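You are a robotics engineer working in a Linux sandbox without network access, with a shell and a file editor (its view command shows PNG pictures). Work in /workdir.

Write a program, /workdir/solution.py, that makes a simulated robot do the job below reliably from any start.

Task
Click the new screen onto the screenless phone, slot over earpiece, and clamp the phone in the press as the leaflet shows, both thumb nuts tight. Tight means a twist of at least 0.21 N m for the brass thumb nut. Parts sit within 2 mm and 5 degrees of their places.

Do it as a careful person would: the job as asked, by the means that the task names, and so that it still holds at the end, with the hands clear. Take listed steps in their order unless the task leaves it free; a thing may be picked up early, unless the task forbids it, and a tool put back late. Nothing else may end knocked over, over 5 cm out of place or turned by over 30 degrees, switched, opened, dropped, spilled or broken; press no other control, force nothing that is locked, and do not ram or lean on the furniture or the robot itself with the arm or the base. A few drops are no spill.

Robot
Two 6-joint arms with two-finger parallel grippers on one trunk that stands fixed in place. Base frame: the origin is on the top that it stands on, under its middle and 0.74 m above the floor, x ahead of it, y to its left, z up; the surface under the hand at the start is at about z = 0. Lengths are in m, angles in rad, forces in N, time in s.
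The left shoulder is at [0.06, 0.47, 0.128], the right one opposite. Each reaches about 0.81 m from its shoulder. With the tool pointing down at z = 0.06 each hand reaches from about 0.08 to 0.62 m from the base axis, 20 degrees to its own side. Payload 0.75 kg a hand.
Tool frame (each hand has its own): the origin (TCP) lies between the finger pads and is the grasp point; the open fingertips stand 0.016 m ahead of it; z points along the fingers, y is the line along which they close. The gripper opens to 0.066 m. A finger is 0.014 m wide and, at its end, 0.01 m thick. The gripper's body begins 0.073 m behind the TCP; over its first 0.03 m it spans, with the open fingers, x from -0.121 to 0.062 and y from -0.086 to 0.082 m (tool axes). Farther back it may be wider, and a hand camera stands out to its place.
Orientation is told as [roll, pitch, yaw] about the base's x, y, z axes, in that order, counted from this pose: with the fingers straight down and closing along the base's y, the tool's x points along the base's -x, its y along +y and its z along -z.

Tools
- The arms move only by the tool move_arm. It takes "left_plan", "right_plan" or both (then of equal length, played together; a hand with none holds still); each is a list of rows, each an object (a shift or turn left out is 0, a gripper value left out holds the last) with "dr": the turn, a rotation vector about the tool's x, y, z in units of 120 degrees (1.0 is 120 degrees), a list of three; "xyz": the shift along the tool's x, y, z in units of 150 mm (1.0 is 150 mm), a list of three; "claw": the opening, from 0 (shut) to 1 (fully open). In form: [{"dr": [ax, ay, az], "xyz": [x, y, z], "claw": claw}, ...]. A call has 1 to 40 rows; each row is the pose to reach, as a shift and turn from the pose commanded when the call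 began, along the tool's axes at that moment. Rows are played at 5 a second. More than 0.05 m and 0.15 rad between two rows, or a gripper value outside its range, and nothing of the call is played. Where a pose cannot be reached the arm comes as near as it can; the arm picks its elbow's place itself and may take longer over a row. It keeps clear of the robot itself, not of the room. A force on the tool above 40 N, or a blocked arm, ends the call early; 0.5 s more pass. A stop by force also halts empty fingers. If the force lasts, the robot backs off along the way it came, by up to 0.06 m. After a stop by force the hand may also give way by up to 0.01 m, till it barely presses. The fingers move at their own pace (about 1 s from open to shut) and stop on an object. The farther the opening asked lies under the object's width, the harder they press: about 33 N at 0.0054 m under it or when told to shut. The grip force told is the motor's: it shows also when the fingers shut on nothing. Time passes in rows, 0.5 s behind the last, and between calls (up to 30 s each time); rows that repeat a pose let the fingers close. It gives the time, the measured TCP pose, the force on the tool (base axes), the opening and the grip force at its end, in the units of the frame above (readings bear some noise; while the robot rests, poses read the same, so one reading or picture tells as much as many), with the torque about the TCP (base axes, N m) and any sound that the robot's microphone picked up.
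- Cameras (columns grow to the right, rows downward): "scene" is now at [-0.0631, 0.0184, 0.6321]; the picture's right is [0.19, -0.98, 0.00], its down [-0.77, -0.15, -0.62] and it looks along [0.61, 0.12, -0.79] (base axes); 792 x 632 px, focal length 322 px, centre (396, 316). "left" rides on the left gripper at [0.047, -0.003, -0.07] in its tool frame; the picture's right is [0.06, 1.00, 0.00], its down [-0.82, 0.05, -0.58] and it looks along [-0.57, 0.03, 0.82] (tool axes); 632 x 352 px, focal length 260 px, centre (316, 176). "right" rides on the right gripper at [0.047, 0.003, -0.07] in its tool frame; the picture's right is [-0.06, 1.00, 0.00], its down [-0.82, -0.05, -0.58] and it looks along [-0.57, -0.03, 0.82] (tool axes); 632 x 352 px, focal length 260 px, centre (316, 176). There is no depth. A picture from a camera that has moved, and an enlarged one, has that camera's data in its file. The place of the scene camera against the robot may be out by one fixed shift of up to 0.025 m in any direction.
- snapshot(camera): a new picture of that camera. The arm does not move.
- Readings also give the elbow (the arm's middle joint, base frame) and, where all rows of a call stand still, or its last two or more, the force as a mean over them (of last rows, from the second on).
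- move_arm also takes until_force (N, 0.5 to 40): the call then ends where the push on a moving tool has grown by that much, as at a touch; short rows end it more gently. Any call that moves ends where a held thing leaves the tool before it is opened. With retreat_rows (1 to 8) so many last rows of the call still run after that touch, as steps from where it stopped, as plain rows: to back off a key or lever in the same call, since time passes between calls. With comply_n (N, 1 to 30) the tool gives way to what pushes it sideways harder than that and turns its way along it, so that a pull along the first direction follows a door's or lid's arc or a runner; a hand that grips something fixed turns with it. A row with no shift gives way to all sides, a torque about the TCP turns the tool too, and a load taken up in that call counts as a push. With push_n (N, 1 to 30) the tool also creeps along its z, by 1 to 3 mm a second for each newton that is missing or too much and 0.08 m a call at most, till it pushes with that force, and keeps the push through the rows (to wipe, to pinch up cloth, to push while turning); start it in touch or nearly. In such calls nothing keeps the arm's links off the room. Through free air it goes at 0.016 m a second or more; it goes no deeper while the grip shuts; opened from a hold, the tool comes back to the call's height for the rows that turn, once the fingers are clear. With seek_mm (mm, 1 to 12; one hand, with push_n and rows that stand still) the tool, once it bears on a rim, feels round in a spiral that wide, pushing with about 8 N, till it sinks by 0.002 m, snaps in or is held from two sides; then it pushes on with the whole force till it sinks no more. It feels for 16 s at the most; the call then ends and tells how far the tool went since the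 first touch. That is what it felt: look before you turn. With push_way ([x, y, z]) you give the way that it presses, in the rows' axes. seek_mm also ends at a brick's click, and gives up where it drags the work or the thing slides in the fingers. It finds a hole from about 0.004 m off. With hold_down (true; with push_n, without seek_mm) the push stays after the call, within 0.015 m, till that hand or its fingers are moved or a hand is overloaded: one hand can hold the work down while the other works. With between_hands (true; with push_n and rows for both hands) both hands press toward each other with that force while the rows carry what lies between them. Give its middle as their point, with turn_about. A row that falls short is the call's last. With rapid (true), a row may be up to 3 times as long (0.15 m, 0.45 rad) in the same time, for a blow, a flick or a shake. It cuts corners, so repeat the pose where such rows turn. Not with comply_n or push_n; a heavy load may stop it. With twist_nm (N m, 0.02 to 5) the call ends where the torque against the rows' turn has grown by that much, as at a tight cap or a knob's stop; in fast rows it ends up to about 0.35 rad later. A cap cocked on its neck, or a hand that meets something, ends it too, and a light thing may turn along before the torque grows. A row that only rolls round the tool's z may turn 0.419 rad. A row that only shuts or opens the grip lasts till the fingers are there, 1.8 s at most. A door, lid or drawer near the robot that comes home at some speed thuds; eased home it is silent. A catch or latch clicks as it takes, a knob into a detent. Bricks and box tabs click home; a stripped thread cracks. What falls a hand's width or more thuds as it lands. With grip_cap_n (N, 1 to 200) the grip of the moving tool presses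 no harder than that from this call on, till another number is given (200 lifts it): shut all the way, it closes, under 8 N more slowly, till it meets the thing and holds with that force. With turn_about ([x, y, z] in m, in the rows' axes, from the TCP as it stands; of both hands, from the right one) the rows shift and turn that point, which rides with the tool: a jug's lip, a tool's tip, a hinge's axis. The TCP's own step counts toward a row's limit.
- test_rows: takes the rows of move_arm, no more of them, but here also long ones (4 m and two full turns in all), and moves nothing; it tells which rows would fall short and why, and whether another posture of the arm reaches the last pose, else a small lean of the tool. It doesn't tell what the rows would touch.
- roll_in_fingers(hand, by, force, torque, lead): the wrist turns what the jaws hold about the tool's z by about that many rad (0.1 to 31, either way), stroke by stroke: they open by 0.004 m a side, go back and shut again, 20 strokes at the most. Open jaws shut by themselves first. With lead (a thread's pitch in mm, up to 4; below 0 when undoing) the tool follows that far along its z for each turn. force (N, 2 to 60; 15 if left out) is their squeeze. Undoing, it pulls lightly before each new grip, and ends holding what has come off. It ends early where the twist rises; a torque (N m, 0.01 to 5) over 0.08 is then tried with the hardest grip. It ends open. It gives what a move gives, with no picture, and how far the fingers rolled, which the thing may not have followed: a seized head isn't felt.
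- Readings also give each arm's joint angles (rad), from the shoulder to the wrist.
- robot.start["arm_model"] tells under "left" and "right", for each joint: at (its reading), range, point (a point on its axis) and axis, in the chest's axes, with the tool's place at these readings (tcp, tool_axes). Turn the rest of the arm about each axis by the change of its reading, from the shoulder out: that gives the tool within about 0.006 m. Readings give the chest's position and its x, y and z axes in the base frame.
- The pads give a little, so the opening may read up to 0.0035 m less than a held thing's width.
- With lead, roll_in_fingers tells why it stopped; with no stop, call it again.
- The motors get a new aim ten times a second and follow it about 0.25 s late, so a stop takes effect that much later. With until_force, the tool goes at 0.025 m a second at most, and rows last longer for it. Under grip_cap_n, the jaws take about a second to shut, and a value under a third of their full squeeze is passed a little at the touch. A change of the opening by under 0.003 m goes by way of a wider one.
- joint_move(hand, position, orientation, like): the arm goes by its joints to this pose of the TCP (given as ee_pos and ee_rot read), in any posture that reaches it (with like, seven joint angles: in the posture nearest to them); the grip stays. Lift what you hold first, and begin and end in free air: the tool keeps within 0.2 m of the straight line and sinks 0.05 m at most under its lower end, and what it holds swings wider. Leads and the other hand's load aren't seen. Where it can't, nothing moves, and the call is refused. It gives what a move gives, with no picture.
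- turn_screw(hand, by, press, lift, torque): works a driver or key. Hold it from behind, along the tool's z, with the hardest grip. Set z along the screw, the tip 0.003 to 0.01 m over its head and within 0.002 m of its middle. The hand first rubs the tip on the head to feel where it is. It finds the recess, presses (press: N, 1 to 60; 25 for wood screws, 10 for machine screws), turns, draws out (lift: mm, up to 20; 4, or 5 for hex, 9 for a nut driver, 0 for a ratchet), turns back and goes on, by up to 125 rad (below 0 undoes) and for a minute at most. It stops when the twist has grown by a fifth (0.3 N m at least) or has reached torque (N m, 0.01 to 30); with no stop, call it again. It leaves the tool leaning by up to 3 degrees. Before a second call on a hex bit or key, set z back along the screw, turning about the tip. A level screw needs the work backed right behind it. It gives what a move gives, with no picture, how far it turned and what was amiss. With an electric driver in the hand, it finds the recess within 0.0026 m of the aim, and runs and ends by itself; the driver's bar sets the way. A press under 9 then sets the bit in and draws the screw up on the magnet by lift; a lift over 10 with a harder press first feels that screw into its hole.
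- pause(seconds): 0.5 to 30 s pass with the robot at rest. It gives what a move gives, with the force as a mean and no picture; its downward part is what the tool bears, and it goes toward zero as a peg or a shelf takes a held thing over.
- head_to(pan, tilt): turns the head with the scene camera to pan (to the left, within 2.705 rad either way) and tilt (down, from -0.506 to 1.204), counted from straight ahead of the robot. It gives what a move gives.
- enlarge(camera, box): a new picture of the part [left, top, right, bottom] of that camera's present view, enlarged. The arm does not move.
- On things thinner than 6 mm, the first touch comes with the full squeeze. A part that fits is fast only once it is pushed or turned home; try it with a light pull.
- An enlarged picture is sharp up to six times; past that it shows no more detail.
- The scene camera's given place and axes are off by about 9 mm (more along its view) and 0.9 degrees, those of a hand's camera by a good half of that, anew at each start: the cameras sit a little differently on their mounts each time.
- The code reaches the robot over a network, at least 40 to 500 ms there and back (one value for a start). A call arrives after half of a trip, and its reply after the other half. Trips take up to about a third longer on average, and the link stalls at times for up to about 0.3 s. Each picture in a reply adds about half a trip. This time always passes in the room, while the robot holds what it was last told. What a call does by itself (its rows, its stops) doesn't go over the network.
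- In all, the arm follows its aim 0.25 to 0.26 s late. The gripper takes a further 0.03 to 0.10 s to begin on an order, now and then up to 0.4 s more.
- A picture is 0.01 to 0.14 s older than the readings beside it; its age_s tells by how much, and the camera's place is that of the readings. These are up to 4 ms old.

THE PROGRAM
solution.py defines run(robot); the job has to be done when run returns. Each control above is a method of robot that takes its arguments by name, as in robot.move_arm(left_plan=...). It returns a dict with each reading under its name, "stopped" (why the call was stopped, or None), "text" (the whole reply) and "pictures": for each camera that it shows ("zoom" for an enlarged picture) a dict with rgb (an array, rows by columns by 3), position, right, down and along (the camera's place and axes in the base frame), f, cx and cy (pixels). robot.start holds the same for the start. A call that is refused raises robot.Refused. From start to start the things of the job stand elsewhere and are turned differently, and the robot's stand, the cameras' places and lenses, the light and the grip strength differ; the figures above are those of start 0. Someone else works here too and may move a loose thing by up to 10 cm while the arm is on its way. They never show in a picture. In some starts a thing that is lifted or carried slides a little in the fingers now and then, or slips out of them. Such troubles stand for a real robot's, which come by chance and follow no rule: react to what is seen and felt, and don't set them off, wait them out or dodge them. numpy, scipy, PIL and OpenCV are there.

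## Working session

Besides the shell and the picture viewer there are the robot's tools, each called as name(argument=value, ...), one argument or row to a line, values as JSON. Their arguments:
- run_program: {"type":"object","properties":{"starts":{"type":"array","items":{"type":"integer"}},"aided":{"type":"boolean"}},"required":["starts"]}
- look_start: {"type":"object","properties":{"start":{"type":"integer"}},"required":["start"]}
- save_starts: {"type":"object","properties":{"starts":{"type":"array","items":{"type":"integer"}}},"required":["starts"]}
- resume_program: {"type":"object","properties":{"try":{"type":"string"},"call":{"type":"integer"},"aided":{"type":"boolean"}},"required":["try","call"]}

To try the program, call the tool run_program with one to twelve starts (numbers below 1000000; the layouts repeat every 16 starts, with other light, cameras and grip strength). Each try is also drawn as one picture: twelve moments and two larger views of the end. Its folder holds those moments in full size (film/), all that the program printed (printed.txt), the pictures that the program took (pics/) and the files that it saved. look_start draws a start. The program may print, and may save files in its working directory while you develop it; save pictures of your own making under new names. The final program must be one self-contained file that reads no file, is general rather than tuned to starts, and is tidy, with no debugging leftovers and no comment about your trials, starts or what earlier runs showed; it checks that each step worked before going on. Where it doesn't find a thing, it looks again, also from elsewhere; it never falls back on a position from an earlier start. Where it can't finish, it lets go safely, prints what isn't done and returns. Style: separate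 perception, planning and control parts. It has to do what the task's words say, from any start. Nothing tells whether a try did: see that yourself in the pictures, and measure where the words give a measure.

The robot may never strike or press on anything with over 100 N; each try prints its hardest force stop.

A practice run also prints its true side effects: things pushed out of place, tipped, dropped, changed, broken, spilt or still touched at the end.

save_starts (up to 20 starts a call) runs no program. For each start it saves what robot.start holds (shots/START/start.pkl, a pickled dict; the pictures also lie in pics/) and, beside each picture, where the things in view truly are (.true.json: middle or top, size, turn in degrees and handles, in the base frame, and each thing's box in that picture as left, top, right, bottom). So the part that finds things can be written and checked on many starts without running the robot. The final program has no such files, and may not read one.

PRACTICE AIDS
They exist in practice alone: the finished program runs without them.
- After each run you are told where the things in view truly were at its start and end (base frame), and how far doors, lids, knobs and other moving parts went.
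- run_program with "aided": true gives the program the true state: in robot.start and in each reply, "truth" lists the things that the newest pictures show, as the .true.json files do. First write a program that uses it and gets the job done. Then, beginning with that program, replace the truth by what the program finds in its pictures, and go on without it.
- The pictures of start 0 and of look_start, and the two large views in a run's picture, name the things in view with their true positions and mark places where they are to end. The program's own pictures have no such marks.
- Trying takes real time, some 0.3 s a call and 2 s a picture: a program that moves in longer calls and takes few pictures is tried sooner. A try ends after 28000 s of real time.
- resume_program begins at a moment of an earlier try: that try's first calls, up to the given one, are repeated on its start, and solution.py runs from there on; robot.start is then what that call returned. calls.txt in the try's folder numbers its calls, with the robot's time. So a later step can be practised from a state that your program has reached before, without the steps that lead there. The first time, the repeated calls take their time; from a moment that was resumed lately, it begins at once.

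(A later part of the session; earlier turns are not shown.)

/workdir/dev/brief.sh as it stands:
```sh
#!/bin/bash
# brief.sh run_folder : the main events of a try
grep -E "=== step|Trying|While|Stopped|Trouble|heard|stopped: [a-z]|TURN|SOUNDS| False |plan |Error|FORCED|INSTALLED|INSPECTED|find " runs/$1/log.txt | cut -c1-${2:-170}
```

```bash
cd /workdir; cat src/d_bench.py
```

```text
class Trouble(Exception):
    """Something did not go as planned."""


def demand(condition, complaint):
    if not condition:
        raise Trouble(complaint)


def camera_pose(picture):
    u, _, v = np.linalg.svd(np.c_[picture['right'], picture['down'], picture['along']])
    T = pose(picture['position'])
    T[:3, :3] = u @ v
    return T


def twins(nut, eye):
    """The other poses in which a nut's wheel looks alike from a point: leaning the other way, and end for end."""
    T = nut.world
    axis = T[:3, 2] * np.sign(T[:3, 2] @ (eye - T[:3, 3]))
    face = apply(T, (0, 0, nut.shape.top * (axis @ T[:3, 2] > 0)))
    hinge = np.cross(axis, (eye - face) / norm(eye - face))
    return [pose(face, 2 * np.arcsin(norm(hinge)) * hinge / max(norm(hinge), 1e-9)) @ pose(-face) @ T,
            T @ pose(2 * WHEEL_MIDDLE, (np.pi, 0, 0))]


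class Bench:
    """Keeps track of where the things are, with the scene camera and the hands' cameras."""

    PRESS_AREA = (0.15, 0.48, -0.3, 0.3)
    WHOLE_AREA = (-0.05, 0.62, -0.62, 0.62)
    TILTS = np.array([(18, 0, 0), (-18, 0, 0), (0, 15, 0), (0, -15, 0)]) * DEG
    NUT_TILTS = [tilt * DEG * np.array([np.cos(a), np.sin(a), 0])
                 for tilt, ways in ((180, 1), (90, 12), (28, 6), (155, 4)) for a in np.arange(ways) * 2 * np.pi / ways]
    SURE, LIKELY, POSSIBLE = 0.94, 0.68, 0.56

    def __init__(self, robot, arms):
        self.robot, self.arms = robot, arms
        self.scene = Body('scene camera', local=camera_pose(robot.start['pictures']['scene']))
        self.overview = View(robot.start['pictures']['scene'], self.scene)
        self.press = Body('press', press_shape())
        self.mould = Body('mould', mould_shape())
        self.phone = Body('phone', phone_shape())
        self.screen = Body('screen', screen_shape())
        self.pad = Body('pad', slab_shape(96.9, 28.0, 8, 'dark'))
        self.plate = Body('plate', slab_shape(99.85, 27.05, 10, 'red'))
        self.nuts = [Body('nut', nut_shape()) for _ in range(2)]
        self.loose = [self.mould, self.plate, self.pad, self.screen, self.phone] + self.nuts
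        self.known = []
        self.stack = [self.press]
        self.fixtures = [Body('robot', robot_shape([arm.chain.shoulder for arm in arms]))]

    def blockers(self):
        return self.known + [body for arm in self.arms for body in arm.bulk]

    def around(self, points, without):
        """The things that may be near these points."""
        low, high = points.min(axis=0)[:2] - 0.14, points.max(axis=0)[:2] + 0.14
        return self.fixtures + [body for body in self.known if body not in without
                                and np.all((body.world[:2, 3] > low) & (body.world[:2, 3] < high))]

    def ground(self, points, without):
        """How high the things stand at these points' places, but for those left out."""
        return np.max([body.tops(points) for body in self.around(points, without)], axis=0)

    def room(self, points, without):
        """How far points keep from the table and from the things, but for those left out."""
        return min(points[:, 2].min(), *(body.distance(points) for body in self.around(points, without)))

    def lay_flat(self, part):
        """Set a part that seems to lie level right on what is under it."""
        T = part.world
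        heights = self.ground(apply(T, part.shape.sole(5 * MM)), [part])
        fall, ray = T[2, 3] - heights.max(), (self.scene.world - T)[:3, 3]
        most_tilt, most_fall = (2.5 * DEG, 4.5 * MM) if part.shape.symmetry else (7 * DEG, 6.5 * MM)
        if tilt_of(T) < most_tilt and abs(fall) < most_fall:
            if np.mean(heights > heights.max() - 0.5 * MM) > 0.5:
                part.local = flat(*(T[:3, 3] - ray * fall / ray[2]), yaw_of(T))

    # ----- pictures -----

    def new_overview(self):
        self.overview = View(self.robot.snapshot(camera='scene')['pictures']['scene'], self.scene)

    def zoom(self, T, shape, margin=25 * MM):
        """An enlarged scene picture round a shape at a pose."""
        pixels = self.overview.project(apply(T, np.vstack(shape.corners)))[0]
        size = self.overview.size
        border = margin * self.overview.f / norm(T[:3, 3] - self.scene.world[:3, 3])
        box = size * np.clip(((np.ptp(pixels, axis=0) + 2 * border) / size).max(), 1 / 6, 1)
        corner = np.clip((pixels.min(axis=0) + pixels.max(axis=0) - box) / 2, 0, size - box)
        reply = self.robot.enlarge(camera='scene', box=[int(v) for v in np.r_[corner, corner + box]])
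        return View(reply['pictures']['zoom'], self.scene)

    # ----- finding things from afar -----

    def survey(self):
        """Find the press and the loose parts. Their known heights correct the scene camera."""
        self.new_overview()
        views = {self.press: self.find_press()}
        for part in self.loose:
            views[part] = self.find(part)
        self.level_scene({body: view for body, view in views.items() if view is not None})
        ribs = np.array([-1, 0, 1]) * RIB_SPACING / MM
        for part, mat in ((self.screen, mat_shape(22, -8, (0, -86), 50)), (self.pad, mat_shape(0, 0, ribs, 77))):
            if part in self.known and abs(part.world[2, 3] - RIB_TOP) < 5 * MM:
                self.fixtures.append(Body('mat', mat, level_over(part, 0)))
        for part in self.known[1:]:
            self.lay_flat(part)

    def find_press(self):
        found = []
        for _, T in candidates(self.overview, self.press.shape, 0, self.PRESS_AREA, 4):
            self.press.local = T
            view = self.zoom(T, self.press.shape, 35 * MM)
            fit = Fit([(view, self.press)], {self.press: spread(12, 18, 0.8, 4)}, []).search((6, 3, 1.5)).refine()
            found.append((fit.agreement(), self.press.local, view))
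            if fit.agreement() > 0.7:
                break
        agreement, self.press.local, view = max(found, key=FIRST, default=(0, None, None))
        demand(agreement > 0.5, 'the press is not to be seen')
        self.known.append(self.press)
        self.move_all(raised(np.eye(4), -self.press.world[2, 3]))
        return view

    def move_all(self, change):
        for body in [self.scene] + self.known + self.fixtures[1:]:
            if body.parent is None:
                body.local = change @ body.local

    def level_scene(self, views):
        """Tilt and lift the whole scene so that the things that lie flat come level and to their heights."""
        rows, misses, normals = [], [], []
        for body in views:
            x, y, z = body.world[:3, 3]
            height = 0 if body is self.press or body in self.nuts else RIB_TOP
            if body is not self.mould and tilt_of(body.world) < 3 * DEG and abs(z - height) < 10 * MM:
                weight = 0.3 if body in self.nuts else 1.0
                rows.append(weight * np.array([1, y, -x]))
                misses.append(weight * (height - z))
                normals += [] if body in self.nuts else [body.world[:2, 2]]
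        nx, ny = np.median(normals or [(0, 0)], axis=0)
        rows, misses = np.vstack([*rows, (0, 0.6, 0), (0, 0, 0.6)]), np.r_[misses, 0.6 * ny, -0.6 * nx]
        lift, roll, pitch = np.linalg.lstsq(rows, misses, rcond=None)[0]
        self.move_all(pose((0, 0, lift), (roll, pitch, 0)))
        self.press.local = level_over(self.press, self.press.world[2, 3])
        Fit([(views[self.press], self.press)], {self.press: spread(2, 1.5, 0.1, 0.5)}, self.blockers()).refine()
        self.move_all(raised(np.eye(4), -self.press.world[2, 3]))

    def beside_plate(self):
        """The dark pad is easily lost in a shadow. Where the overview is dark beside the plate, it may lie there."""
        found = []
        for side in (-1, 1) if self.plate in self.known and self.plate not in self.stack else ():
            guess = Body('pad', self.pad.shape, self.plate.world @ pose((0, side * RIB_SPACING, 0)))
            found += [guess.local] if colour_share(self.overview, guess, []) > 0.4 else []
        return found

    def places(self, part, view, area, fallen):
        """Where a part may lie by its colours: on the bench and, if it may have fallen, on the press or against it."""
        found = candidates(view, part.shape, 2 * MM if part in self.nuts else RIB_TOP - 4 * MM, area, 10)
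        found = [item for item in found if not self.taken(view, item[1], part)][:4]
        x, y = self.press.world[:2, 3]
        for height in (26 * MM, 46 * MM) if fallen else ():
            found += candidates(view, part.shape, height, (x - 0.07, x + 0.07, y - 0.13, y + 0.13), 1)
        for tilt in np.array([30, -30, 55, -55]) * DEG if fallen and part.shape.symmetry else ():
            height = abs(np.sin(tilt)) * part.shape.width / 2 + 3 * MM
            found += candidates(view, part.shape, height, (x - 0.1, x + 0.1, y - 0.13, y + 0.13), 1, tilt)
        found = sorted((item for item in found if not self.taken(view, item[1], part)), key=lambda item: -item[0])
        return [T for score, T in found if score > 0.4 * found[0][0]]

    def guesses(self, part, close, area, fallen):
        """Views, poses and their spreads from which to fit a part: first as its colours suggest, then tilted."""
        shape, seen = part.shape, []
        for T in self.beside_plate() if part is self.pad and close is None else ():
            seen.append((self.zoom(T, shape, 35 * MM), T))
            for sigma in (spread(1.5, 1.5, 0.5, 0.5), spread(6, 4, 2, 4)):
                yield *seen[-1], sigma
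        for T in self.places(part, close or self.overview, area, fallen):
            views = [view for view, other in seen if norm((T - other)[:2, 3]) < 30 * MM]
            seen.append((close or (views[0] if views else self.zoom(T, shape, 35 * MM)), T))
            for tilt in (2, 9):
                yield *seen[-1], spread(8, 8, tilt, 5) if shape.symmetry else spread(5, 5, tilt / 2, 0.01)
        middle = pose((0, 0, 0.6 * shape.top))
        for (view, T), turn in product(seen[:3], self.TILTS if shape.symmetry else self.NUT_TILTS):
            turned, ray = T @ middle @ pose(turn=turn) @ inv(middle), (view.camera.world - T)[:3, 3]
            rest = max(shape.lowest(T) - 0.14 * shape.length, 1 * MM)
            T = shifted(turned, ray * (rest - shape.lowest(turned)) / ray[2])
            yield view, T, spread(8, 8, 9, 7) if shape.symmetry else spread(4, 4, 8, 0.01)

    def match(self, part, view, sigma, fallen):
        """Fit a part from where it is put. Gives how well its edges agree, less if it seems not to rest on anything."""
        fit = Fit([(view, part)], {part: sigma}, self.blockers()).search((6, 3, 1.5)).refine()
        least = 0.5 if part in self.nuts and view.camera is not self.scene else 0.35
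        if len(fit.sights[0].edges) < least * len(part.shape.edges) or colour_share(view, part, self.blockers()) < 0.25:
            return 0.0
        others = [nut for nut in self.nuts if nut in self.known]
        if part in self.nuts and any(norm((part.world - nut.world)[:2, 3]) < 26 * MM for nut in others):
            return 0.0
        top = apply(raised(part.world, part.shape.top), part.shape.sole())
        if np.mean(np.max([body.tops(top) for body in self.stack], axis=0) > top[:, 2] + 3 * MM) > 0.3:
            return 0.0
        if not fallen:
            return fit.agreement()
        bearing, doubt = (part.shape.sole(), 2 * MM) if part.shape.symmetry else (np.vstack(part.shape.corners), 7 * MM)
        gap = self.room(apply(part.world, bearing), [part])
        cover = ramp(outline_match(view, part, 'brass or glare'), 0, 0.8) if part in self.nuts else 1
        return fit.agreement() * cover - 0.12 * ramp(abs(gap), doubt, doubt + 4 * MM)

    def find(self, part, close=None, area=WHOLE_AREA, fallen=False):
        """Look for a loose part in the overview or in a hand's view. Gives the view that shows it, or None."""
        self.forget(part)
        best = nothing = (0.0, part.local, None)
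        tumbled = fallen and part in self.nuts
        for count, (view, part.local, sigma) in enumerate(self.guesses(part, close, area, fallen)):
            best = max(best, (self.match(part, view, sigma, fallen), part.local, view), key=FIRST)
            if best[0] > max(self.SURE - count * (0.005 if fallen else 0.03), self.LIKELY):
                break
        score, part.local, view = best
        for part.local in twins(part, view.camera.world[:3, 3]) if tumbled and 0 < score < self.SURE else ():
            best = max(best, (self.match(part, view, spread(2, 2, 6, 0.01), fallen), part.local, view), key=FIRST)
        _, part.local, view = best if best[0] > (self.POSSIBLE if tumbled else self.LIKELY) else nothing
        if view is not None:
            self.known.append(part)
        return view

    def taken(self, view, T, part):
        """Whether what a view shows at this place is the robot, or a part that could be mistaken for the given one."""
        rivals = self.nuts + [body for body in (self.phone, self.screen) if body not in self.stack]
        rivals = [body for body in rivals if body in self.known and part in self.nuts]
        eye, top = view.camera.world[:3, 3], apply(T, (0, 0, part.shape.top))
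        behind = eye + (top - eye) * eye[2] / (eye - top)[2]
        return hidden(behind[None], eye, self.fixtures[:1] + rivals)[0]

    def forget(self, part):
        part.attach(None)
        self.known = [body for body in self.known if body is not part]
        self.stack = [body for body in self.stack if body is not part]

    def is_bare(self, T, shape):
        """Whether the overview shows nothing but the table where a shape would lie."""
        x, y = shape.length / 2 + 10 * MM, shape.width / 2 + 20 * MM
        grid = [(a, b, 0) for a in np.linspace(-x, x, 21) for b in np.linspace(-y, y, 11)]
        pixels = self.overview.project(apply(T, grid))[0]
        if not self.overview.inside(pixels).all():
            return False
        u, v = pixels.round().astype(int).T
        things = sum(self.overview.colour(name)[v, u] for name in ('grey', 'dark', 'green', 'red', 'brass'))
        return np.mean(things) < 0.02

    # ----- measuring from nearby -----

    def sight_part(self, arm, part, wide):
        """Measure the hand against a part that lies before it. Tells whether the part is there."""
        view = arm.picture()
        for search in sorted({wide, True}):
            free = {arm.hand: spread(10, 8, 3, 3) if search else spread(2, 2, 0.7, 0.7)}
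            fit = Fit([(view, part)], free, self.blockers())
            if search:
                fit.search((8, 4, 2))
            off = fit.refine().offset()
            if fit.agreement() > 0.6 and is_within(off, 20 * MM, 9 * DEG):
                arm.learn()
                return True
            fit.undo()
        return False

    @staticmethod
    def shows(view, body):
        return bool(view.inside(view.project(body.world[:3, 3])[0]))

    def align_with_arm(self, arm):
        """Remove the scene camera's sideways error, from a hand's look at the press."""
        view, read = arm.picture(), arm.hand.world
        pairs = [(view, body) for body in self.known if self.shows(view, body)]
        best = (0, None)
        for shift in [(0, 0)] + [(x, y) for x in (-0.018, 0.018) for y in (-0.018, 0.018)]:
            arm.hand.local = shifted(read, (*shift, 0))
            fit = Fit(pairs, {arm.hand: spread(14, 8, 3, 3)}, self.blockers()).search((10, 5, 2.5)).refine()
            best = max(best, (fit.agreement(self.press), arm.hand.local), key=FIRST)
            if best[0] > 0.7:
                break
        if best[0] < 0.5:
            arm.hand.local = read
            return False
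        change = pose((*(read - best[1])[:2, 3], 0))
        self.move_all(change)
        arm.hand.local = change @ best[1]
        arm.learn()
        return True

    def sight_nut(self, arm, nut):
        """Measure the hand against the press, and how high a nut stands on its stud."""
        close, far = arm.picture(), self.zoom(self.press.world, self.press.shape, 10 * MM)
        below = [body for body in self.stack if body is not nut]
        height = spread(0.1, 3, 0.1, 0.01)
        for guides in ([], below + [nut], below):
            before = [(body, body.local) for body in (arm.hand, nut, self.scene)]
            if guides:
                Fit([(far, nut)], {nut: height}, self.blockers()).search((2.5, 1.2))
                pairs = [(close, body) for body in guides]
                Fit(pairs, {arm.hand: spread(5, 5, 2, 2)}, self.blockers()).search().refine()
                Fit([(close, nut), (far, nut)], {nut: height}, self.blockers()).search((2.5, 1.2))
            free = {arm.hand: spread(2, 2, 0.7, 0.7), self.scene: spread(0.1, 0.1, 0.02, 0.02), nut: height / 3}
            fit = Fit([(view, body) for view in (close, far) for body in below + [nut]], free, self.blockers())
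            fit.refine((2.0, 1.2, 0.8, 0.5, 0.5))
            if fit.agreement(nut, close) > 0.75 and (fit.overall(close, below) or 0) > 0.55:
                arm.learn()
                return True
            for body, local in before:
                body.local = local
        return False

    def sight_held(self, arm, part):
        """Measure how a part lies in the fingers. Tells whether it is there."""
        fit = Fit([(arm.picture(), part)], {part: self.slack(part)}, self.blockers()).search((5, 2.5, 1.2)).refine()
        if fit.agreement() < 0.55:
            fit.undo()
        return fit.agreement() >= 0.55

    @staticmethod
    def slack(part):
        return spread(4.5, 4, 5, 3) if part.shape.symmetry else spread(3.5, 3.5, 5, 0.01)

    def sight_fallen(self, arm, part):
        """Measure a part that lies anyhow: against the hand first, and then both against the scene."""
        part.attach(arm.hand)
        seen = self.sight_stack(arm, part, True, part)
        part.attach(None)
        self.lay_flat(part)
        return seen

    def sight_stack(self, arm, part, wide, focus=None):
        """Measure the hand, and a part that is held or lies there, against the press and what is on it."""
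        focus = focus or self.press
        close, far = arm.picture(), self.zoom(focus.world, focus.shape, (10 if focus is self.press else 35) * MM)
        below = [body for body in self.stack if body is not part]
        for search in sorted({wide, True}):
            before = [(body, body.local) for body in [arm.hand, part, self.scene] + below]
            if search:
                own = self.slack(part)
                if part.rides_on(arm.hand):
                    Fit([(close, part)], {part: own}, self.blockers()).search((5, 2.5, 1.2)).refine()
                pairs = [(close, body) for body in below] + ([(far, part)] if part.rides_on(arm.hand) else [])
                Fit(pairs, {arm.hand: spread(7, 6, 2, 2)}, self.blockers()).search((6, 3, 1.5)).refine()
                if not part.rides_on(arm.hand):
                    Fit([(close, part), (far, part)], {part: own}, self.blockers()).search((5, 2.5, 1.2))
            free = {arm.hand: spread(2, 2, 0.7, 0.7) if search else spread(0.5, 0.3, 0.2, 0.2),
                    self.scene: spread(0.1, 0.1, 0.02, 0.02),
                    part: spread(1, 1, 1, 0.7 if part.shape.symmetry else 0.01)}
            free.update({body: spread(0.3, 0.05, 0.03, 0.2 if body.shape.symmetry else 0.01) for body in below[1:]})
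            fit = Fit([(view, body) for view in (close, far) for body in below + [part]], free, self.blockers())
            fit.refine((2.0, 1.2, 0.8, 0.5, 0.5))
            ties = [share for share in (fit.overall(close, below), fit.overall(far, [part])) if share is not None]
            tied = min(ties) > (0.3 if max(ties) > 0.85 else 0.45) if ties else not search
            plausible = is_within(between(before[0][1], arm.hand.local), 16 * MM, 7.5 * DEG)
            if fit.agreement(part, close) > 0.55 and tied and plausible:
                arm.learn()
                return True
            for body, local in before:
                body.local = local
        return False
```

run_program(
  starts=[600,601,602,603,604,605,606,607,608,609],
)

```text
start 600: the program ran to its end; ended at 788 s after 402 calls; force stops 0; side effects: none; picture: runs/055_start600/film.png
truly, at the start (base frame, m): green phone mould middle [0.155, 0.051, 0.006], turned 80.0 degrees; screenless pink phone middle [0.154, -0.228, 0.018], turned -100.0 degrees; black press pad middle [0.268, 0.329, 0.018], turned -89.0 degrees; red pressure plate middle [0.35, 0.33, 0.019], turned -89.0 degrees; new white screen middle [0.238, -0.243, 0.015], turned -100.0 degrees; brass thumb nut middle [0.391, -0.007, 0.008], turned -86.0 degrees; brass thumb nut middle [0.43, 0.07, 0.008], turned -136.0 degrees; grey press mat middle [0.266, 0.329, 0.007], turned -89.0 degrees; screen press leaflet middle [0.602, -0.057, 0.133], turned -87.0 degrees; grey screen mat middle [0.227, -0.263, 0.007], turned -100.0 degrees
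truly, at the end (base frame, m): green phone mould middle [0.27, 0.009, 0.02], turned 90.0 degrees; screenless pink phone middle [0.269, 0.01, 0.025], turned -90.0 degrees; black press pad middle [0.27, 0.01, 0.033], turned -90.0 degrees; red pressure plate middle [0.27, 0.009, 0.042], turned -90.0 degrees; new white screen middle [0.269, 0.01, 0.028], turned -90.0 degrees; brass thumb nut middle [0.27, -0.074, 0.055], turned -133.0 degrees; brass thumb nut middle [0.27, 0.094, 0.055], turned 118.0 degrees; grey press mat middle [0.266, 0.329, 0.007], turned -89.0 degrees; grey screen mat middle [0.227, -0.263, 0.007], turned -100.0 degrees
The screen is on and clamped. The nuts withstood 0.39 and 0.36 N m.
SOUNDS ['snap', 'pop', 'snap'] calls 402 real 985

start 601: the program ran to its end; ended at 710 s after 425 calls; force stops 0; side effects: none; picture: runs/055_start601/film.png
truly, at the start (base frame, m): green phone mould middle [0.208, 0.275, 0.014], turned 35.0 degrees; screenless pink phone middle [0.2, -0.3, 0.018], turned -102.0 degrees; black press pad middle [0.367, 0.248, 0.018], turned -97.0 degrees; red pressure plate middle [0.449, 0.239, 0.019], turned -97.0 degrees; new white screen middle [0.284, -0.318, 0.015], turned -102.0 degrees; brass thumb nut middle [0.194, -0.404, 0.012], turned 74.0 degrees; brass thumb nut middle [0.225, -0.118, 0.008], turned 58.0 degrees; grey press mat middle [0.365, 0.248, 0.007], turned -97.0 degrees; grey screen mat middle [0.271, -0.338, 0.007], turned -102.0 degrees; screen press leaflet middle [0.641, 0.045, 0.133], turned -83.0 degrees
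truly, at the end (base frame, m): green phone mould middle [0.319, -0.04, 0.02], turned 90.0 degrees; screenless pink phone middle [0.319, -0.04, 0.025], turned -90.0 degrees; black press pad middle [0.32, -0.041, 0.033], turned -90.0 degrees; red pressure plate middle [0.319, -0.04, 0.042], turned -90.0 degrees; new white screen middle [0.319, -0.04, 0.028], turned -90.0 degrees; brass thumb nut middle [0.32, 0.044, 0.055], turned -103.0 degrees; brass thumb nut middle [0.32, -0.124, 0.055], turned -52.0 degrees; grey screen mat middle [0.271, -0.338, 0.007], turned -102.0 degrees; grey press mat middle [0.365, 0.248, 0.007], turned -97.0 degrees
The screen is on and clamped. The nuts withstood 0.35 and 0.38 N m.
SOUNDS ['snap', 'pop', 'snap'] calls 425 real 965

start 602: the program ran to its end; ended at 2259 s after 1242 calls; force stops 0; side effects: none; picture: runs/055_start602/film.png
truly, at the start (base frame, m): green phone mould middle [0.255, 0.185, 0.016], turned 4.0 degrees; screenless pink phone middle [0.169, -0.178, 0.018], turned -111.0 degrees; black press pad middle [0.347, 0.371, 0.018], turned -100.0 degrees; red pressure plate middle [0.428, 0.358, 0.019], turned -100.0 degrees; new white screen middle [0.249, -0.209, 0.015], turned -111.0 degrees; brass thumb nut middle [0.415, 0.117, 0.008], turned -27.0 degrees; brass thumb nut middle [0.426, -0.16, 0.008], turned 171.0 degrees; grey screen mat middle [0.234, -0.227, 0.007], turned -111.0 degrees; grey press mat middle [0.345, 0.372, 0.007], turned -100.0 degrees; screen press leaflet middle [0.632, 0.032, 0.133], turned -94.0 degrees
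truly, at the end (base frame, m): green phone mould middle [0.32, 0.06, 0.02], turned -90.0 degrees; screenless pink phone middle [0.32, 0.059, 0.025], turned -90.0 degrees; black press pad middle [0.32, 0.06, 0.033], turned -90.0 degrees; red pressure plate middle [0.32, 0.059, 0.042], turned -90.0 degrees; new white screen middle [0.32, 0.059, 0.028], turned -90.0 degrees; brass thumb nut middle [0.32, 0.144, 0.055], turned -82.0 degrees; brass thumb nut middle [0.32, -0.024, 0.055], turned 51.0 degrees; grey press mat middle [0.345, 0.372, 0.007], turned -100.0 degrees; grey screen mat middle [0.234, -0.227, 0.007], turned -111.0 degrees
Traceback (most recent call last):
  File "solution.py", line 2623, in run
    _say('=== step', k, name); step(); _save(job, k + 1)
                               ~~~~^^
  File "solution.py", line 2445, in tighten_nuts
    twists = self.turner.tighten(self.top_down(self.bench.nuts))
  File "solution.py", line 2338, in tighten
    raise Trouble('a nut does not come tight')
<run_path>.Trouble: a nut does not come tight

SOUNDS ['snap', 'pop', 'snap', 'pop', 'snap'] calls 1242 real 2653

start 603: the program ran to its end; ended at 778 s after 426 calls; force stops 0; side effects: none; picture: runs/055_start603/film.png
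truly, at the start (base frame, m): green phone mould middle [0.345, -0.065, 0.02], turned 139.0 degrees; screenless pink phone middle [0.216, -0.298, 0.018], turned -97.0 degrees; black press pad middle [0.292, 0.269, 0.018], turned -82.0 degrees; red pressure plate middle [0.373, 0.28, 0.019], turned -82.0 degrees; new white screen middle [0.301, -0.309, 0.015], turned -97.0 degrees; brass thumb nut middle [0.442, 0.062, 0.008], turned -99.0 degrees; brass thumb nut middle [0.517, -0.26, 0.008], turned -77.0 degrees; grey screen mat middle [0.29, -0.33, 0.007], turned -97.0 degrees; screen press leaflet middle [0.618, 0.032, 0.133], turned -103.0 degrees; grey press mat middle [0.29, 0.269, 0.007], turned -82.0 degrees
truly, at the end (base frame, m): green phone mould middle [0.32, -0.041, 0.02], turned -90.0 degrees; screenless pink phone middle [0.32, -0.041, 0.025], turned -90.0 degrees; black press pad middle [0.32, -0.04, 0.033], turned -90.0 degrees; red pressure plate middle [0.32, -0.039, 0.042], turned -90.0 degrees; new white screen middle [0.32, -0.041, 0.028], turned -90.0 degrees; brass thumb nut middle [0.32, 0.044, 0.055], turned 153.0 degrees; brass thumb nut middle [0.32, -0.124, 0.055], turned 88.0 degrees; grey screen mat middle [0.29, -0.33, 0.007], turned -97.0 degrees; grey press mat middle [0.29, 0.269, 0.007], turned -82.0 degrees
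The screen is on and clamped. The nuts withstood 0.42 and 0.45 N m.
SOUNDS ['snap'] calls 426 real 983

start 604: the program ran to its end; ended at 804 s after 499 calls; force stops 0; side effects: none; picture: runs/055_start604/film.png
truly, at the start (base frame, m): green phone mould middle [0.182, 0.28, 0.014], turned 62.0 degrees; screenless pink phone middle [0.221, -0.282, 0.018], turned -62.0 degrees; black press pad middle [0.318, 0.263, 0.018], turned -107.0 degrees; red pressure plate middle [0.397, 0.239, 0.019], turned -107.0 degrees; new white screen middle [0.297, -0.242, 0.015], turned -62.0 degrees; brass thumb nut middle [0.414, -0.282, 0.012], turned 45.0 degrees; brass thumb nut middle [0.31, -0.342, 0.012], turned 93.0 degrees; grey press mat middle [0.316, 0.264, 0.007], turned -107.0 degrees; grey screen mat middle [0.301, -0.265, 0.007], turned -62.0 degrees; screen press leaflet middle [0.61, 0.027, 0.133], turned -90.0 degrees
truly, at the end (base frame, m): green phone mould middle [0.27, 0.01, 0.02], turned 90.0 degrees; screenless pink phone middle [0.27, 0.01, 0.025], turned -90.0 degrees; black press pad middle [0.27, 0.01, 0.033], turned -90.0 degrees; red pressure plate middle [0.27, 0.01, 0.042], turned -90.0 degrees; new white screen middle [0.27, 0.01, 0.028], turned -91.0 degrees; brass thumb nut middle [0.27, 0.094, 0.055], turned 23.0 degrees; brass thumb nut middle [0.27, -0.074, 0.055], turned -34.0 degrees; grey screen mat middle [0.301, -0.265, 0.007], turned -62.0 degrees; grey press mat middle [0.316, 0.263, 0.007], turned -107.0 degrees
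The screen is on and clamped. The nuts withstood 0.37 and 0.41 N m.
SOUNDS ['snap', 'pop', 'snap', 'pop', 'snap', 'pop', 'snap'] calls 499 real 1103

start 605: the program ran to its end; ended at 540 s after 218 calls; force stops 0; side effects: none; picture: runs/055_start605/film.png
truly, at the start (base frame, m): green phone mould middle [0.084, 0.23, 0.015], turned -150.0 degrees; screenless pink phone middle [0.149, -0.255, 0.018], turned -76.0 degrees; black press pad middle [0.262, 0.291, 0.018], turned -105.0 degrees; red pressure plate middle [0.342, 0.27, 0.019], turned -105.0 degrees; new white screen middle [0.232, -0.234, 0.015], turned -76.0 degrees; brass thumb nut middle [0.396, 0.048, 0.008], turned -173.0 degrees; brass thumb nut middle [0.363, -0.009, 0.008], turned 33.0 degrees; grey press mat middle [0.26, 0.292, 0.007], turned -105.0 degrees; screen press leaflet middle [0.573, -0.028, 0.133], turned -88.0 degrees; grey screen mat middle [0.23, -0.257, 0.007], turned -76.0 degrees
truly, at the end (base frame, m): green phone mould middle [0.27, 0.01, 0.02], turned -90.0 degrees; screenless pink phone middle [0.024, -0.269, 0.004], turned -145.0 degrees; black press pad middle [0.262, 0.291, 0.018], turned -105.0 degrees; red pressure plate middle [0.342, 0.27, 0.019], turned -105.0 degrees; new white screen middle [0.232, -0.234, 0.015], turned -76.0 degrees; brass thumb nut middle [0.396, 0.048, 0.008], turned -173.0 degrees; brass thumb nut middle [0.363, -0.009, 0.008], turned 33.0 degrees; grey press mat middle [0.26, 0.292, 0.007], turned -105.0 degrees; grey screen mat middle [0.23, -0.257, 0.007], turned -76.0 degrees
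Trying again: the phone is not where it was.
Trying again: the phone is not where it was.
Trying again: the phone is not where it was.
Trying again: the phone is not where it was.
Trying again: the phone is not where it was.
Trying again: the phone is not where it was.
Trying again: the phone is not where it was.
Trying again: the phone is not where it was.
Trying again: the phone is not where it was.
Trying again: the phone is not where it was.
Traceback (most recent call last):
  File "solution.py", line 2623, in run
    _say('=== step', k, name); step(); _save(job, k + 1)
                               ~~~~^^
  File "solution.py", line 2373, in fit_phone
    self.lay_on(self.bench.phone, mould, 0 if np.sin(yaw_of(mould.world)) < 0 else np.pi)
    ~~~~~~~~~~~^^^^^^^^^^^^^^^^^^^^^^^^^^^^^^^^^^^^^^^^^^^^^^^^^^^^^^^^^^^^^^^^^^^^^^^^^^
  File "solution.py", line 2365, in lay_on
    self.handler.install(part, lambda: level_over(below, HANDLING[part.name].seat) @ flat(0, 0, 0, turn))
    ~~~~~~~~~~~~~~~~~~~~^^^^^^^^^^^^^^^^^^^^^^^^^^^^^^^^^^^^^^^^^^^^^^^^^^^^^^^^^^^^^^^^^^^^^^^^^^^^^^^^^
  File "solution.py", line 2180, in install
    raise Trouble('the %s does not come to its place' % part.name)
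<run_path>.Trouble: the phone does not come to its place

SOUNDS [] calls 218 real 823

start 606: the program ran to its end; ended at 706 s after 431 calls; force stops 0; side effects: none; picture: runs/055_start606/film.png
truly, at the start (base frame, m): green phone mould middle [0.203, 0.222, 0.015], turned -138.0 degrees; screenless pink phone middle [0.206, -0.33, 0.018], turned -95.0 degrees; black press pad middle [0.36, 0.271, 0.018], turned -78.0 degrees; red pressure plate middle [0.441, 0.288, 0.019], turned -78.0 degrees; new white screen middle [0.291, -0.337, 0.015], turned -95.0 degrees; brass thumb nut middle [0.227, -0.125, 0.008], turned -148.0 degrees; brass thumb nut middle [0.344, -0.18, 0.008], turned 59.0 degrees; grey press mat middle [0.358, 0.27, 0.007], turned -78.0 degrees; grey screen mat middle [0.281, -0.359, 0.007], turned -95.0 degrees; screen press leaflet middle [0.644, -0.054, 0.133], turned -88.0 degrees
truly, at the end (base frame, m): green phone mould middle [0.32, -0.04, 0.02], turned -90.0 degrees; screenless pink phone middle [0.32, -0.04, 0.025], turned -90.0 degrees; black press pad middle [0.32, -0.04, 0.033], turned -90.0 degrees; red pressure plate middle [0.32, -0.04, 0.042], turned -90.0 degrees; new white screen middle [0.32, -0.04, 0.028], turned -90.0 degrees; brass thumb nut middle [0.32, -0.124, 0.055], turned 126.0 degrees; brass thumb nut middle [0.32, 0.044, 0.055], turned -115.0 degrees; grey screen mat middle [0.281, -0.359, 0.007], turned -95.0 degrees; grey press mat middle [0.358, 0.27, 0.007], turned -78.0 degrees
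The screen is on and clamped. The nuts withstood 0.36 and 0.39 N m.
SOUNDS ['snap', 'pop', 'snap'] calls 431 real 921

start 607: the program ran to its end; ended at 661 s after 396 calls; force stops 0; side effects: none; picture: runs/055_start607/film.png
truly, at the start (base frame, m): green phone mould middle [0.186, 0.314, 0.015], turned -145.0 degrees; screenless pink phone middle [0.169, -0.194, 0.018], turned -107.0 degrees; black press pad middle [0.335, 0.364, 0.018], turned -84.0 degrees; red pressure plate middle [0.416, 0.372, 0.019], turned -84.0 degrees; new white screen middle [0.251, -0.219, 0.015], turned -107.0 degrees; brass thumb nut middle [0.422, 0.161, 0.008], turned 38.0 degrees; brass thumb nut middle [0.15, -0.293, 0.012], turned 35.0 degrees; screen press leaflet middle [0.587, -0.042, 0.133], turned -98.0 degrees; grey screen mat middle [0.237, -0.237, 0.007], turned -107.0 degrees; grey press mat middle [0.333, 0.364, 0.007], turned -84.0 degrees
truly, at the end (base frame, m): green phone mould middle [0.32, 0.059, 0.02], turned -90.0 degrees; screenless pink phone middle [0.32, 0.06, 0.025], turned -90.0 degrees; black press pad middle [0.32, 0.059, 0.033], turned -90.0 degrees; red pressure plate middle [0.319, 0.06, 0.042], turned -90.0 degrees; new white screen middle [0.32, 0.06, 0.028], turned -90.0 degrees; brass thumb nut middle [0.32, 0.144, 0.055], turned -1.0 degrees; brass thumb nut middle [0.32, -0.024, 0.055], turned -25.0 degrees; grey press mat middle [0.333, 0.364, 0.007], turned -84.0 degrees; grey screen mat middle [0.237, -0.237, 0.007], turned -107.0 degrees
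The screen is on and clamped. The nuts withstood 0.36 and 0.36 N m.
SOUNDS ['snap'] calls 396 real 893

start 608: the program ran to its end; ended at 690 s after 405 calls; force stops 0; side effects: none; picture: runs/055_start608/film.png
truly, at the start (base frame, m): green phone mould middle [0.169, 0.252, 0.014], turned -137.0 degrees; screenless pink phone middle [0.165, -0.232, 0.018], turned -93.0 degrees; black press pad middle [0.329, 0.379, 0.018], turned -95.0 degrees; red pressure plate middle [0.411, 0.371, 0.019], turned -95.0 degrees; new white screen middle [0.251, -0.236, 0.015], turned -93.0 degrees; brass thumb nut middle [0.141, 0.04, 0.008], turned 117.0 degrees; brass thumb nut middle [0.447, -0.216, 0.008], turned 65.0 degrees; grey press mat middle [0.327, 0.379, 0.007], turned -95.0 degrees; grey screen mat middle [0.242, -0.258, 0.007], turned -93.0 degrees; screen press leaflet middle [0.639, 0.113, 0.133], turned -84.0 degrees
truly, at the end (base frame, m): green phone mould middle [0.321, 0.06, 0.02], turned -90.0 degrees; screenless pink phone middle [0.32, 0.059, 0.025], turned -90.0 degrees; black press pad middle [0.32, 0.06, 0.033], turned -90.0 degrees; red pressure plate middle [0.319, 0.061, 0.042], turned -90.0 degrees; new white screen middle [0.32, 0.059, 0.028], turned -90.0 degrees; brass thumb nut middle [0.32, 0.144, 0.055], turned 92.0 degrees; brass thumb nut middle [0.32, -0.024, 0.055], turned -102.0 degrees; grey press mat middle [0.327, 0.379, 0.007], turned -95.0 degrees; grey screen mat middle [0.242, -0.258, 0.007], turned -93.0 degrees
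The screen is on and clamped. The nuts withstood 0.36 and 0.36 N m.
SOUNDS ['snap'] calls 405 real 958

start 609: the program ran to its end; ended at 687 s after 416 calls; force stops 0; side effects: none; picture: runs/055_start609/film.png
truly, at the start (base frame, m): green phone mould middle [0.186, 0.068, 0.006], turned 131.0 degrees; screenless pink phone middle [0.263, -0.263, 0.018], turned -93.0 degrees; black press pad middle [0.241, 0.3, 0.018], turned -92.0 degrees; red pressure plate middle [0.323, 0.297, 0.019], turned -92.0 degrees; new white screen middle [0.348, -0.268, 0.015], turned -93.0 degrees; brass thumb nut middle [0.072, -0.18, 0.008], turned -164.0 degrees; brass thumb nut middle [0.252, -0.158, 0.008], turned 43.0 degrees; grey press mat middle [0.239, 0.3, 0.007], turned -92.0 degrees; screen press leaflet middle [0.57, 0.109, 0.133], turned -101.0 degrees; grey screen mat middle [0.339, -0.29, 0.007], turned -93.0 degrees
truly, at the end (base frame, m): green phone mould middle [0.321, 0.01, 0.02], turned 90.0 degrees; screenless pink phone middle [0.321, 0.01, 0.025], turned -90.0 degrees; black press pad middle [0.321, 0.009, 0.033], turned -90.0 degrees; red pressure plate middle [0.321, 0.009, 0.042], turned -90.0 degrees; new white screen middle [0.321, 0.01, 0.028], turned -90.0 degrees; brass thumb nut middle [0.32, 0.094, 0.055], turned 78.0 degrees; brass thumb nut middle [0.32, -0.074, 0.055], turned -59.0 degrees; grey press mat middle [0.239, 0.3, 0.007], turned -92.0 degrees; grey screen mat middle [0.339, -0.29, 0.007], turned -93.0 degrees
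The screen is on and clamped. The nuts withstood 0.37 and 0.42 N m.
SOUNDS ['snap', 'pop', 'snap', 'pop', 'snap'] calls 416 real 897
```

```bash
cd /workdir; dev/brief.sh 055_start605 220 | head -90; ls runs/055_start605 | head -80
```

```text
[  0    5s] === step 0 look at the bench
[  5   32s] find mould True (88.4 239.9 16.6 | -2.4 -3.0 31.0) f.mould:1.00/227
[  6   43s] find plate True (346.6 287.1 13.2 | 2.2 -0.7 76.5) f.plate:1.00/152
[  7   49s] find pad True (266.2 306.1 16.3 | 1.8 -0.6 76.4) f.pad:1.00/152
[  8   81s] find screen True (245.8 -219.6 13.4 | -1.2 1.2 -74.8) f.screen:1.00/156
[  9   88s] find phone True (164.9 -243.7 11.7 | -1.2 1.2 -74.8) f.phone:0.99/222
[ 10   93s] find nut True (371.1 7.4 -1.2 | 0.6 1.6 0.0) f.nut:0.95/81
[ 11   98s] find nut True (402.4 64.7 -0.8 | 0.2 1.6 0.0) f.nut:0.96/81
[ 13  109s] === step 1 put the mould on the studs
[ 13  109s] plan mould ('0.44', 'left', 'grasp', '(4.0 0.0 12.8 | 0.0 0.0 0.0)', 'goal', '(278.1 13.9 14.0 | 0.0 0.0 -88.7)')
[ 35  169s] === step 2 lay the phone in the mould
[ 35  169s] plan phone ('0.76', 'right', 'grasp', '(-2.6 0.0 12.0 | 0.0 -5.0 180.0)', 'goal', '(277.9 14.4 22.0 | 0.0 0.0 -88.4)')
[ 39  183s] part phone False {} hand moved (0.00 0.00 0.00 | 0.00 0.00 0.00) err (0.00 0.00 0.00 | 0.00 0.00 0.00)
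[ 39  183s] Trying again: the phone is not where it was.
[ 44  199s] find phone True (163.8 -254.1 12.2 | 0.0 0.1 -74.8) f.phone:0.99/222
[ 47  213s] stack phone False {} hand moved (0.00 0.00 0.00 | 0.00 0.00 0.00) err (0.00 0.00 0.00 | 0.00 0.00 0.00)
[ 47  214s] plan phone ('1.26', 'right', 'grasp', '(11.0 0.0 11.3 | 0.0 0.0 180.0)', 'goal', '(277.9 14.4 22.0 | 0.0 0.0 -88.4)')
[ 49  219s] part phone False {} hand moved (0.00 0.00 0.00 | 0.00 0.00 0.00) err (0.00 0.00 0.00 | 0.00 0.00 0.00)
[ 49  219s] Trying again: the phone is not where it was.
[ 54  242s] find phone True (163.8 -254.1 12.2 | 0.0 0.1 -74.8) f.phone:0.99/222
[ 57  255s] stack phone False {} hand moved (0.00 0.00 0.00 | 0.00 0.00 0.00) err (0.00 0.00 0.00 | 0.00 0.00 0.00)
[ 57  255s] plan phone ('1.53', 'right', 'grasp', '(4.0 0.0 11.3 | 0.0 0.0 0.0)', 'goal', '(277.9 14.4 22.0 | 0.0 0.0 -88.4)')
[ 57  257s] plan phone ('1.05', 'right', 'grasp', '(-4.0 0.0 12.8 | 0.0 0.0 180.0)', 'goal', '(277.9 14.4 22.0 | 0.0 0.0 -88.4)')
[ 57  257s] plan phone ('0.99', 'right', 'grasp', '(-2.6 0.0 13.6 | 0.0 -5.0 180.0)', 'goal', '(277.9 14.4 22.0 | 0.0 0.0 -88.4)')
[ 57  257s] plan phone ('0.98', 'right', 'grasp', '(-2.6 0.0 13.6 | 0.0 -5.0 180.0)', 'goal', '(277.9 14.4 22.0 | 0.0 0.0 -88.4)')
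[ 57  258s] plan phone ('0.97', 'right', 'grasp', '(-2.6 0.0 13.6 | 0.0 -5.0 180.0)', 'goal', '(277.9 14.4 22.0 | 0.0 0.0 -88.4)')
[ 66  298s] find phone True (127.8 -261.6 8.5 | 15.1 1.9 -80.7) f.phone:0.99/222
[ 69  310s] stack phone False {} hand moved (0.00 0.00 0.00 | 0.00 0.00 0.00) err (0.00 0.00 0.00 | 0.00 0.00 0.00)
[ 69  311s] plan phone ('2.02', 'right', 'grasp', '(-2.6 0.0 18.1 | 0.0 -5.0 180.0)', 'goal', '(277.9 14.4 22.0 | 0.0 0.0 -88.4)')
[ 71  317s] part phone False {} hand moved (0.00 0.00 0.00 | 0.00 0.00 0.00) err (0.00 0.00 0.00 | 0.00 0.00 0.00)
[ 71  317s] Trying again: the phone is not where it was.
[ 76  337s] find phone True (127.8 -261.6 8.5 | 15.1 1.9 -80.7) f.phone:0.99/222
[ 79  350s] stack phone False {} hand moved (0.00 0.00 0.00 | 0.00 0.00 0.00) err (0.00 0.00 0.00 | 0.00 0.00 0.00)
[ 79  350s] plan phone ('3.06', 'right', 'grasp', '(-17.6 0.0 17.6 | 0.0 -5.0 180.0)', 'goal', '(277.9 14.4 22.0 | 0.0 0.0 -88.4)')
[ 79  352s] plan phone ('0.96', 'right', 'grasp', '(-2.6 0.0 13.6 | 0.0 -5.0 180.0)', 'goal', '(277.9 14.4 22.0 | 0.0 0.0 -88.4)')
[ 79  354s] plan phone ('2.91', 'right', 'grasp', '(-5.4 0.0 12.9 | 0.0 5.0 180.0)', 'goal', '(277.9 14.4 22.0 | 0.0 0.0 -88.4)')
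[ 79  355s] plan phone ('0.95', 'right', 'grasp', '(-2.6 0.0 13.6 | 0.0 -5.0 180.0)', 'goal', '(277.9 14.4 22.0 | 0.0 0.0 -88.4)')
[ 79  355s] plan phone ('0.95', 'right', 'grasp', '(-2.6 0.0 13.6 | 0.0 -5.0 180.0)', 'goal', '(277.9 14.4 22.0 | 0.0 0.0 -88.4)')
[ 90  396s] find phone True (88.8 -258.0 1.0 | 2.6 1.4 -99.5) f.phone:0.10/222
[ 93  406s] stack phone False {} hand moved (0.00 0.00 0.00 | 0.00 0.00 0.00) err (0.00 0.00 0.00 | 0.00 0.00 0.00)
[ 93  406s] plan phone ('2.97', 'right', 'grasp', '(-17.6 0.0 18.0 | 0.0 -5.0 180.0)', 'goal', '(277.9 14.4 22.0 | 0.0 0.0 -88.4)')
[ 95  411s] part phone False {} hand moved (0.00 0.00 0.00 | 0.00 0.00 0.00) err (0.00 0.00 0.00 | 0.00 0.00 0.00)
[ 95  411s] Trying again: the phone is not where it was.
[102  438s] find phone True (88.8 -258.0 1.0 | 2.6 1.4 -99.5) f.phone:0.12/222
[105  449s] stack phone False {} hand moved (0.00 0.00 0.00 | 0.00 0.00 0.00) err (0.00 0.00 0.00 | 0.00 0.00 0.00)
[105  449s] plan phone ('3.59', 'right', 'grasp', '(-5.4 0.0 17.4 | 0.0 5.0 180.0)', 'goal', '(277.9 14.4 22.0 | 0.0 0.0 -88.4)')
[105  451s] plan phone ('0.97', 'right', 'grasp', '(-2.6 0.0 13.6 | 0.0 -5.0 180.0)', 'goal', '(277.9 14.4 22.0 | 0.0 0.0 -88.4)')
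[105  451s] plan phone ('0.96', 'right', 'grasp', '(-2.6 0.0 13.6 | 0.0 -5.0 180.0)', 'goal', '(277.9 14.4 22.0 | 0.0 0.0 -88.4)')
[105  452s] plan phone ('0.97', 'right', 'grasp', '(-2.6 0.0 13.6 | 0.0 -5.0 180.0)', 'goal', '(277.9 14.4 22.0 | 0.0 0.0 -88.4)')
[105  453s] plan phone ('1.56', 'right', 'grasp', '(-4.0 0.0 12.8 | 0.0 0.0 180.0)', 'goal', '(277.9 14.4 22.0 | 0.0 0.0 -88.4)')
[117  510s] find phone True (56.4 -261.8 0.5 | 1.5 1.3 -112.3) f.phone:0.09/222
[120  521s] stack phone False {} hand moved (0.00 0.00 0.00 | 0.00 0.00 0.00) err (0.00 0.00 0.00 | 0.00 0.00 0.00)
[120  521s] plan phone ('1.64', 'right', 'grasp', '(-2.6 0.0 16.6 | 0.0 -5.0 180.0)', 'goal', '(277.9 14.4 22.0 | 0.0 0.0 -88.4)')
[122  526s] part phone False {} hand moved (0.00 0.00 0.00 | 0.00 0.00 0.00) err (0.00 0.00 0.00 | 0.00 0.00 0.00)
[122  526s] Trying again: the phone is not where it was.
[129  550s] find phone True (56.4 -261.8 0.5 | 1.5 1.3 -112.3) f.phone:0.11/222
[132  559s] stack phone False {} hand moved (0.00 0.00 0.00 | 0.00 0.00 0.00) err (0.00 0.00 0.00 | 0.00 0.00 0.00)
[132  559s] plan phone ('2.07', 'right', 'grasp', '(11.0 0.0 15.8 | 0.0 0.0 180.0)', 'goal', '(277.9 14.4 22.0 | 0.0 0.0 -88.4)')
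[134  564s] part phone False {} hand moved (0.00 0.00 0.00 | 0.00 0.00 0.00) err (0.00 0.00 0.00 | 0.00 0.00 0.00)
[134  564s] Trying again: the phone is not where it was.
[141  586s] find phone True (56.4 -261.8 0.5 | 1.5 1.3 -112.3) f.phone:0.12/222
[144  594s] stack phone False {} hand moved (0.00 0.00 0.00 | 0.00 0.00 0.00) err (0.00 0.00 0.00 | 0.00 0.00 0.00)
[144  595s] plan phone ('2.77', 'right', 'grasp', '(-17.6 0.0 16.6 | 0.0 -5.0 180.0)', 'goal', '(277.9 14.4 22.0 | 0.0 0.0 -88.4)')
[144  596s] plan phone ('1.09', 'right', 'grasp', '(-4.0 0.0 12.8 | 0.0 0.0 180.0)', 'goal', '(277.9 14.4 22.0 | 0.0 0.0 -88.4)')
[144  597s] plan phone ('1.06', 'right', 'grasp', '(-2.6 0.0 13.6 | 0.0 -5.0 180.0)', 'goal', '(277.9 14.4 22.0 | 0.0 0.0 -88.4)')
[144  597s] plan phone ('1.07', 'right', 'grasp', '(-2.6 0.0 13.6 | 0.0 -5.0 180.0)', 'goal', '(277.9 14.4 22.0 | 0.0 0.0 -88.4)')
[144  597s] plan phone ('1.06', 'right', 'grasp', '(-2.6 0.0 13.6 | 0.0 -5.0 180.0)', 'goal', '(277.9 14.4 22.0 | 0.0 0.0 -88.4)')
[153  625s] find phone True (40.0 -230.6 0.3 | 0.6 1.6 -141.1) f.phone:0.93/222
[156  635s] stack phone False {} hand moved (0.00 0.00 0.00 | 0.00 0.00 0.00) err (0.00 0.00 0.00 | 0.00 0.00 0.00)
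[156  636s] plan phone ('1.81', 'right', 'grasp', '(-2.6 0.0 16.6 | 0.0 -5.0 180.0)', 'goal', '(277.9 14.4 22.0 | 0.0 0.0 -88.4)')
[158  639s] part phone False {} hand moved (0.00 0.00 0.00 | 0.00 0.00 0.00) err (0.00 0.00 0.00 | 0.00 0.00 0.00)
[158  639s] Trying again: the phone is not where it was.
[164  656s] find phone True (40.0 -230.6 0.3 | 0.6 1.6 -141.1) f.phone:0.11/222
[167  665s] stack phone False {} hand moved (0.00 0.00 0.00 | 0.00 0.00 0.00) err (0.00 0.00 0.00 | 0.00 0.00 0.00)
[167  665s] plan phone ('2.24', 'right', 'grasp', '(11.0 0.0 15.8 | 0.0 0.0 180.0)', 'goal', '(277.9 14.4 22.0 | 0.0 0.0 -88.4)')
[169  669s] part phone False {} hand moved (0.00 0.00 0.00 | 0.00 0.00 0.00) err (0.00 0.00 0.00 | 0.00 0.00 0.00)
[169  669s] Trying again: the phone is not where it was.
[175  688s] find phone True (40.0 -230.6 0.3 | 0.6 1.6 -141.1) f.phone:0.10/222
[178  696s] stack phone False {} hand moved (0.00 0.00 0.00 | 0.00 0.00 0.00) err (0.00 0.00 0.00 | 0.00 0.00 0.00)
[178  696s] plan phone ('2.35', 'right', 'grasp', '(4.0 0.0 15.8 | 0.0 0.0 0.0)', 'goal', '(277.9 14.4 22.0 | 0.0 0.0 -88.4)')
[178  698s] plan phone ('1.24', 'right', 'grasp', '(-2.6 0.0 13.6 | 0.0 -5.0 180.0)', 'goal', '(277.9 14.4 22.0 | 0.0 0.0 -88.4)')
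[178  698s] plan phone ('1.23', 'right', 'grasp', '(-2.6 0.0 13.6 | 0.0 -5.0 180.0)', 'goal', '(277.9 14.4 22.0 | 0.0 0.0 -88.4)')
[178  699s] plan phone ('1.23', 'right', 'grasp', '(-2.6 0.0 13.6 | 0.0 -5.0 180.0)', 'goal', '(277.9 14.4 22.0 | 0.0 0.0 -88.4)')
[178  699s] plan phone ('1.23', 'right', 'grasp', '(-2.6 0.0 13.6 | 0.0 -5.0 180.0)', 'goal', '(277.9 14.4 22.0 | 0.0 0.0 -88.4)')
[187  724s] find phone True (33.5 -244.2 -1.8 | 0.0 0.1 -142.0) f.phone:0.94/222
[190  732s] stack phone False {} hand moved (0.00 0.00 0.00 | 0.00 0.00 0.00) err (0.00 0.00 0.00 | 0.00 0.00 0.00)
[190  733s] plan phone ('1.83', 'right', 'grasp', '(-2.6 0.0 16.6 | 0.0 -5.0 180.0)', 'goal', '(277.9 14.4 22.0 | 0.0 0.0 -88.4)')
[192  737s] part phone False {} hand moved (0.00 0.00 0.00 | 0.00 0.00 0.00) err (0.00 0.00 0.00 | 0.00 0.00 0.00)
[192  737s] Trying again: the phone is not where it was.
[197  751s] find phone True (33.5 -244.2 -1.8 | 0.0 0.1 -142.0) f.phone:0.94/222
calls.txt
film
film.png
fit_005_find.jpg
fit_006_find.jpg
fit_007_find.jpg
fit_008_find.jpg
fit_009_find.jpg
fit_010_find.jpg
fit_011_find.jpg
fit_013_align.jpg
fit_015_part.jpg
fit_017_part.jpg
fit_021_held.jpg
fit_024_stack.jpg
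fit_027_stack.jpg
fit_030_stack.jpg
fit_035_stack.jpg
fit_039_part.jpg
fit_044_find.jpg
fit_047_stack.jpg
fit_049_part.jpg
fit_054_find.jpg
fit_057_stack.jpg
fit_066_find.jpg
fit_069_stack.jpg
fit_071_part.jpg
fit_076_find.jpg
fit_079_stack.jpg
fit_090_find.jpg
fit_093_stack.jpg
fit_095_part.jpg
fit_102_find.jpg
fit_105_stack.jpg
fit_117_find.jpg
fit_120_stack.jpg
fit_122_part.jpg
fit_129_find.jpg
fit_132_stack.jpg
fit_134_part.jpg
fit_141_find.jpg
fit_144_stack.jpg
fit_153_find.jpg
fit_156_stack.jpg
fit_158_part.jpg
fit_164_find.jpg
fit_167_stack.jpg
fit_169_part.jpg
fit_175_find.jpg
fit_178_stack.jpg
fit_187_find.jpg
fit_190_stack.jpg
fit_192_part.jpg
fit_197_find.jpg
fit_200_stack.jpg
fit_202_part.jpg
fit_207_find.jpg
fit_210_stack.jpg
log.pkl
log.txt
pics
printed.txt
solution.py
state_1.pkl
state_2.pkl
```

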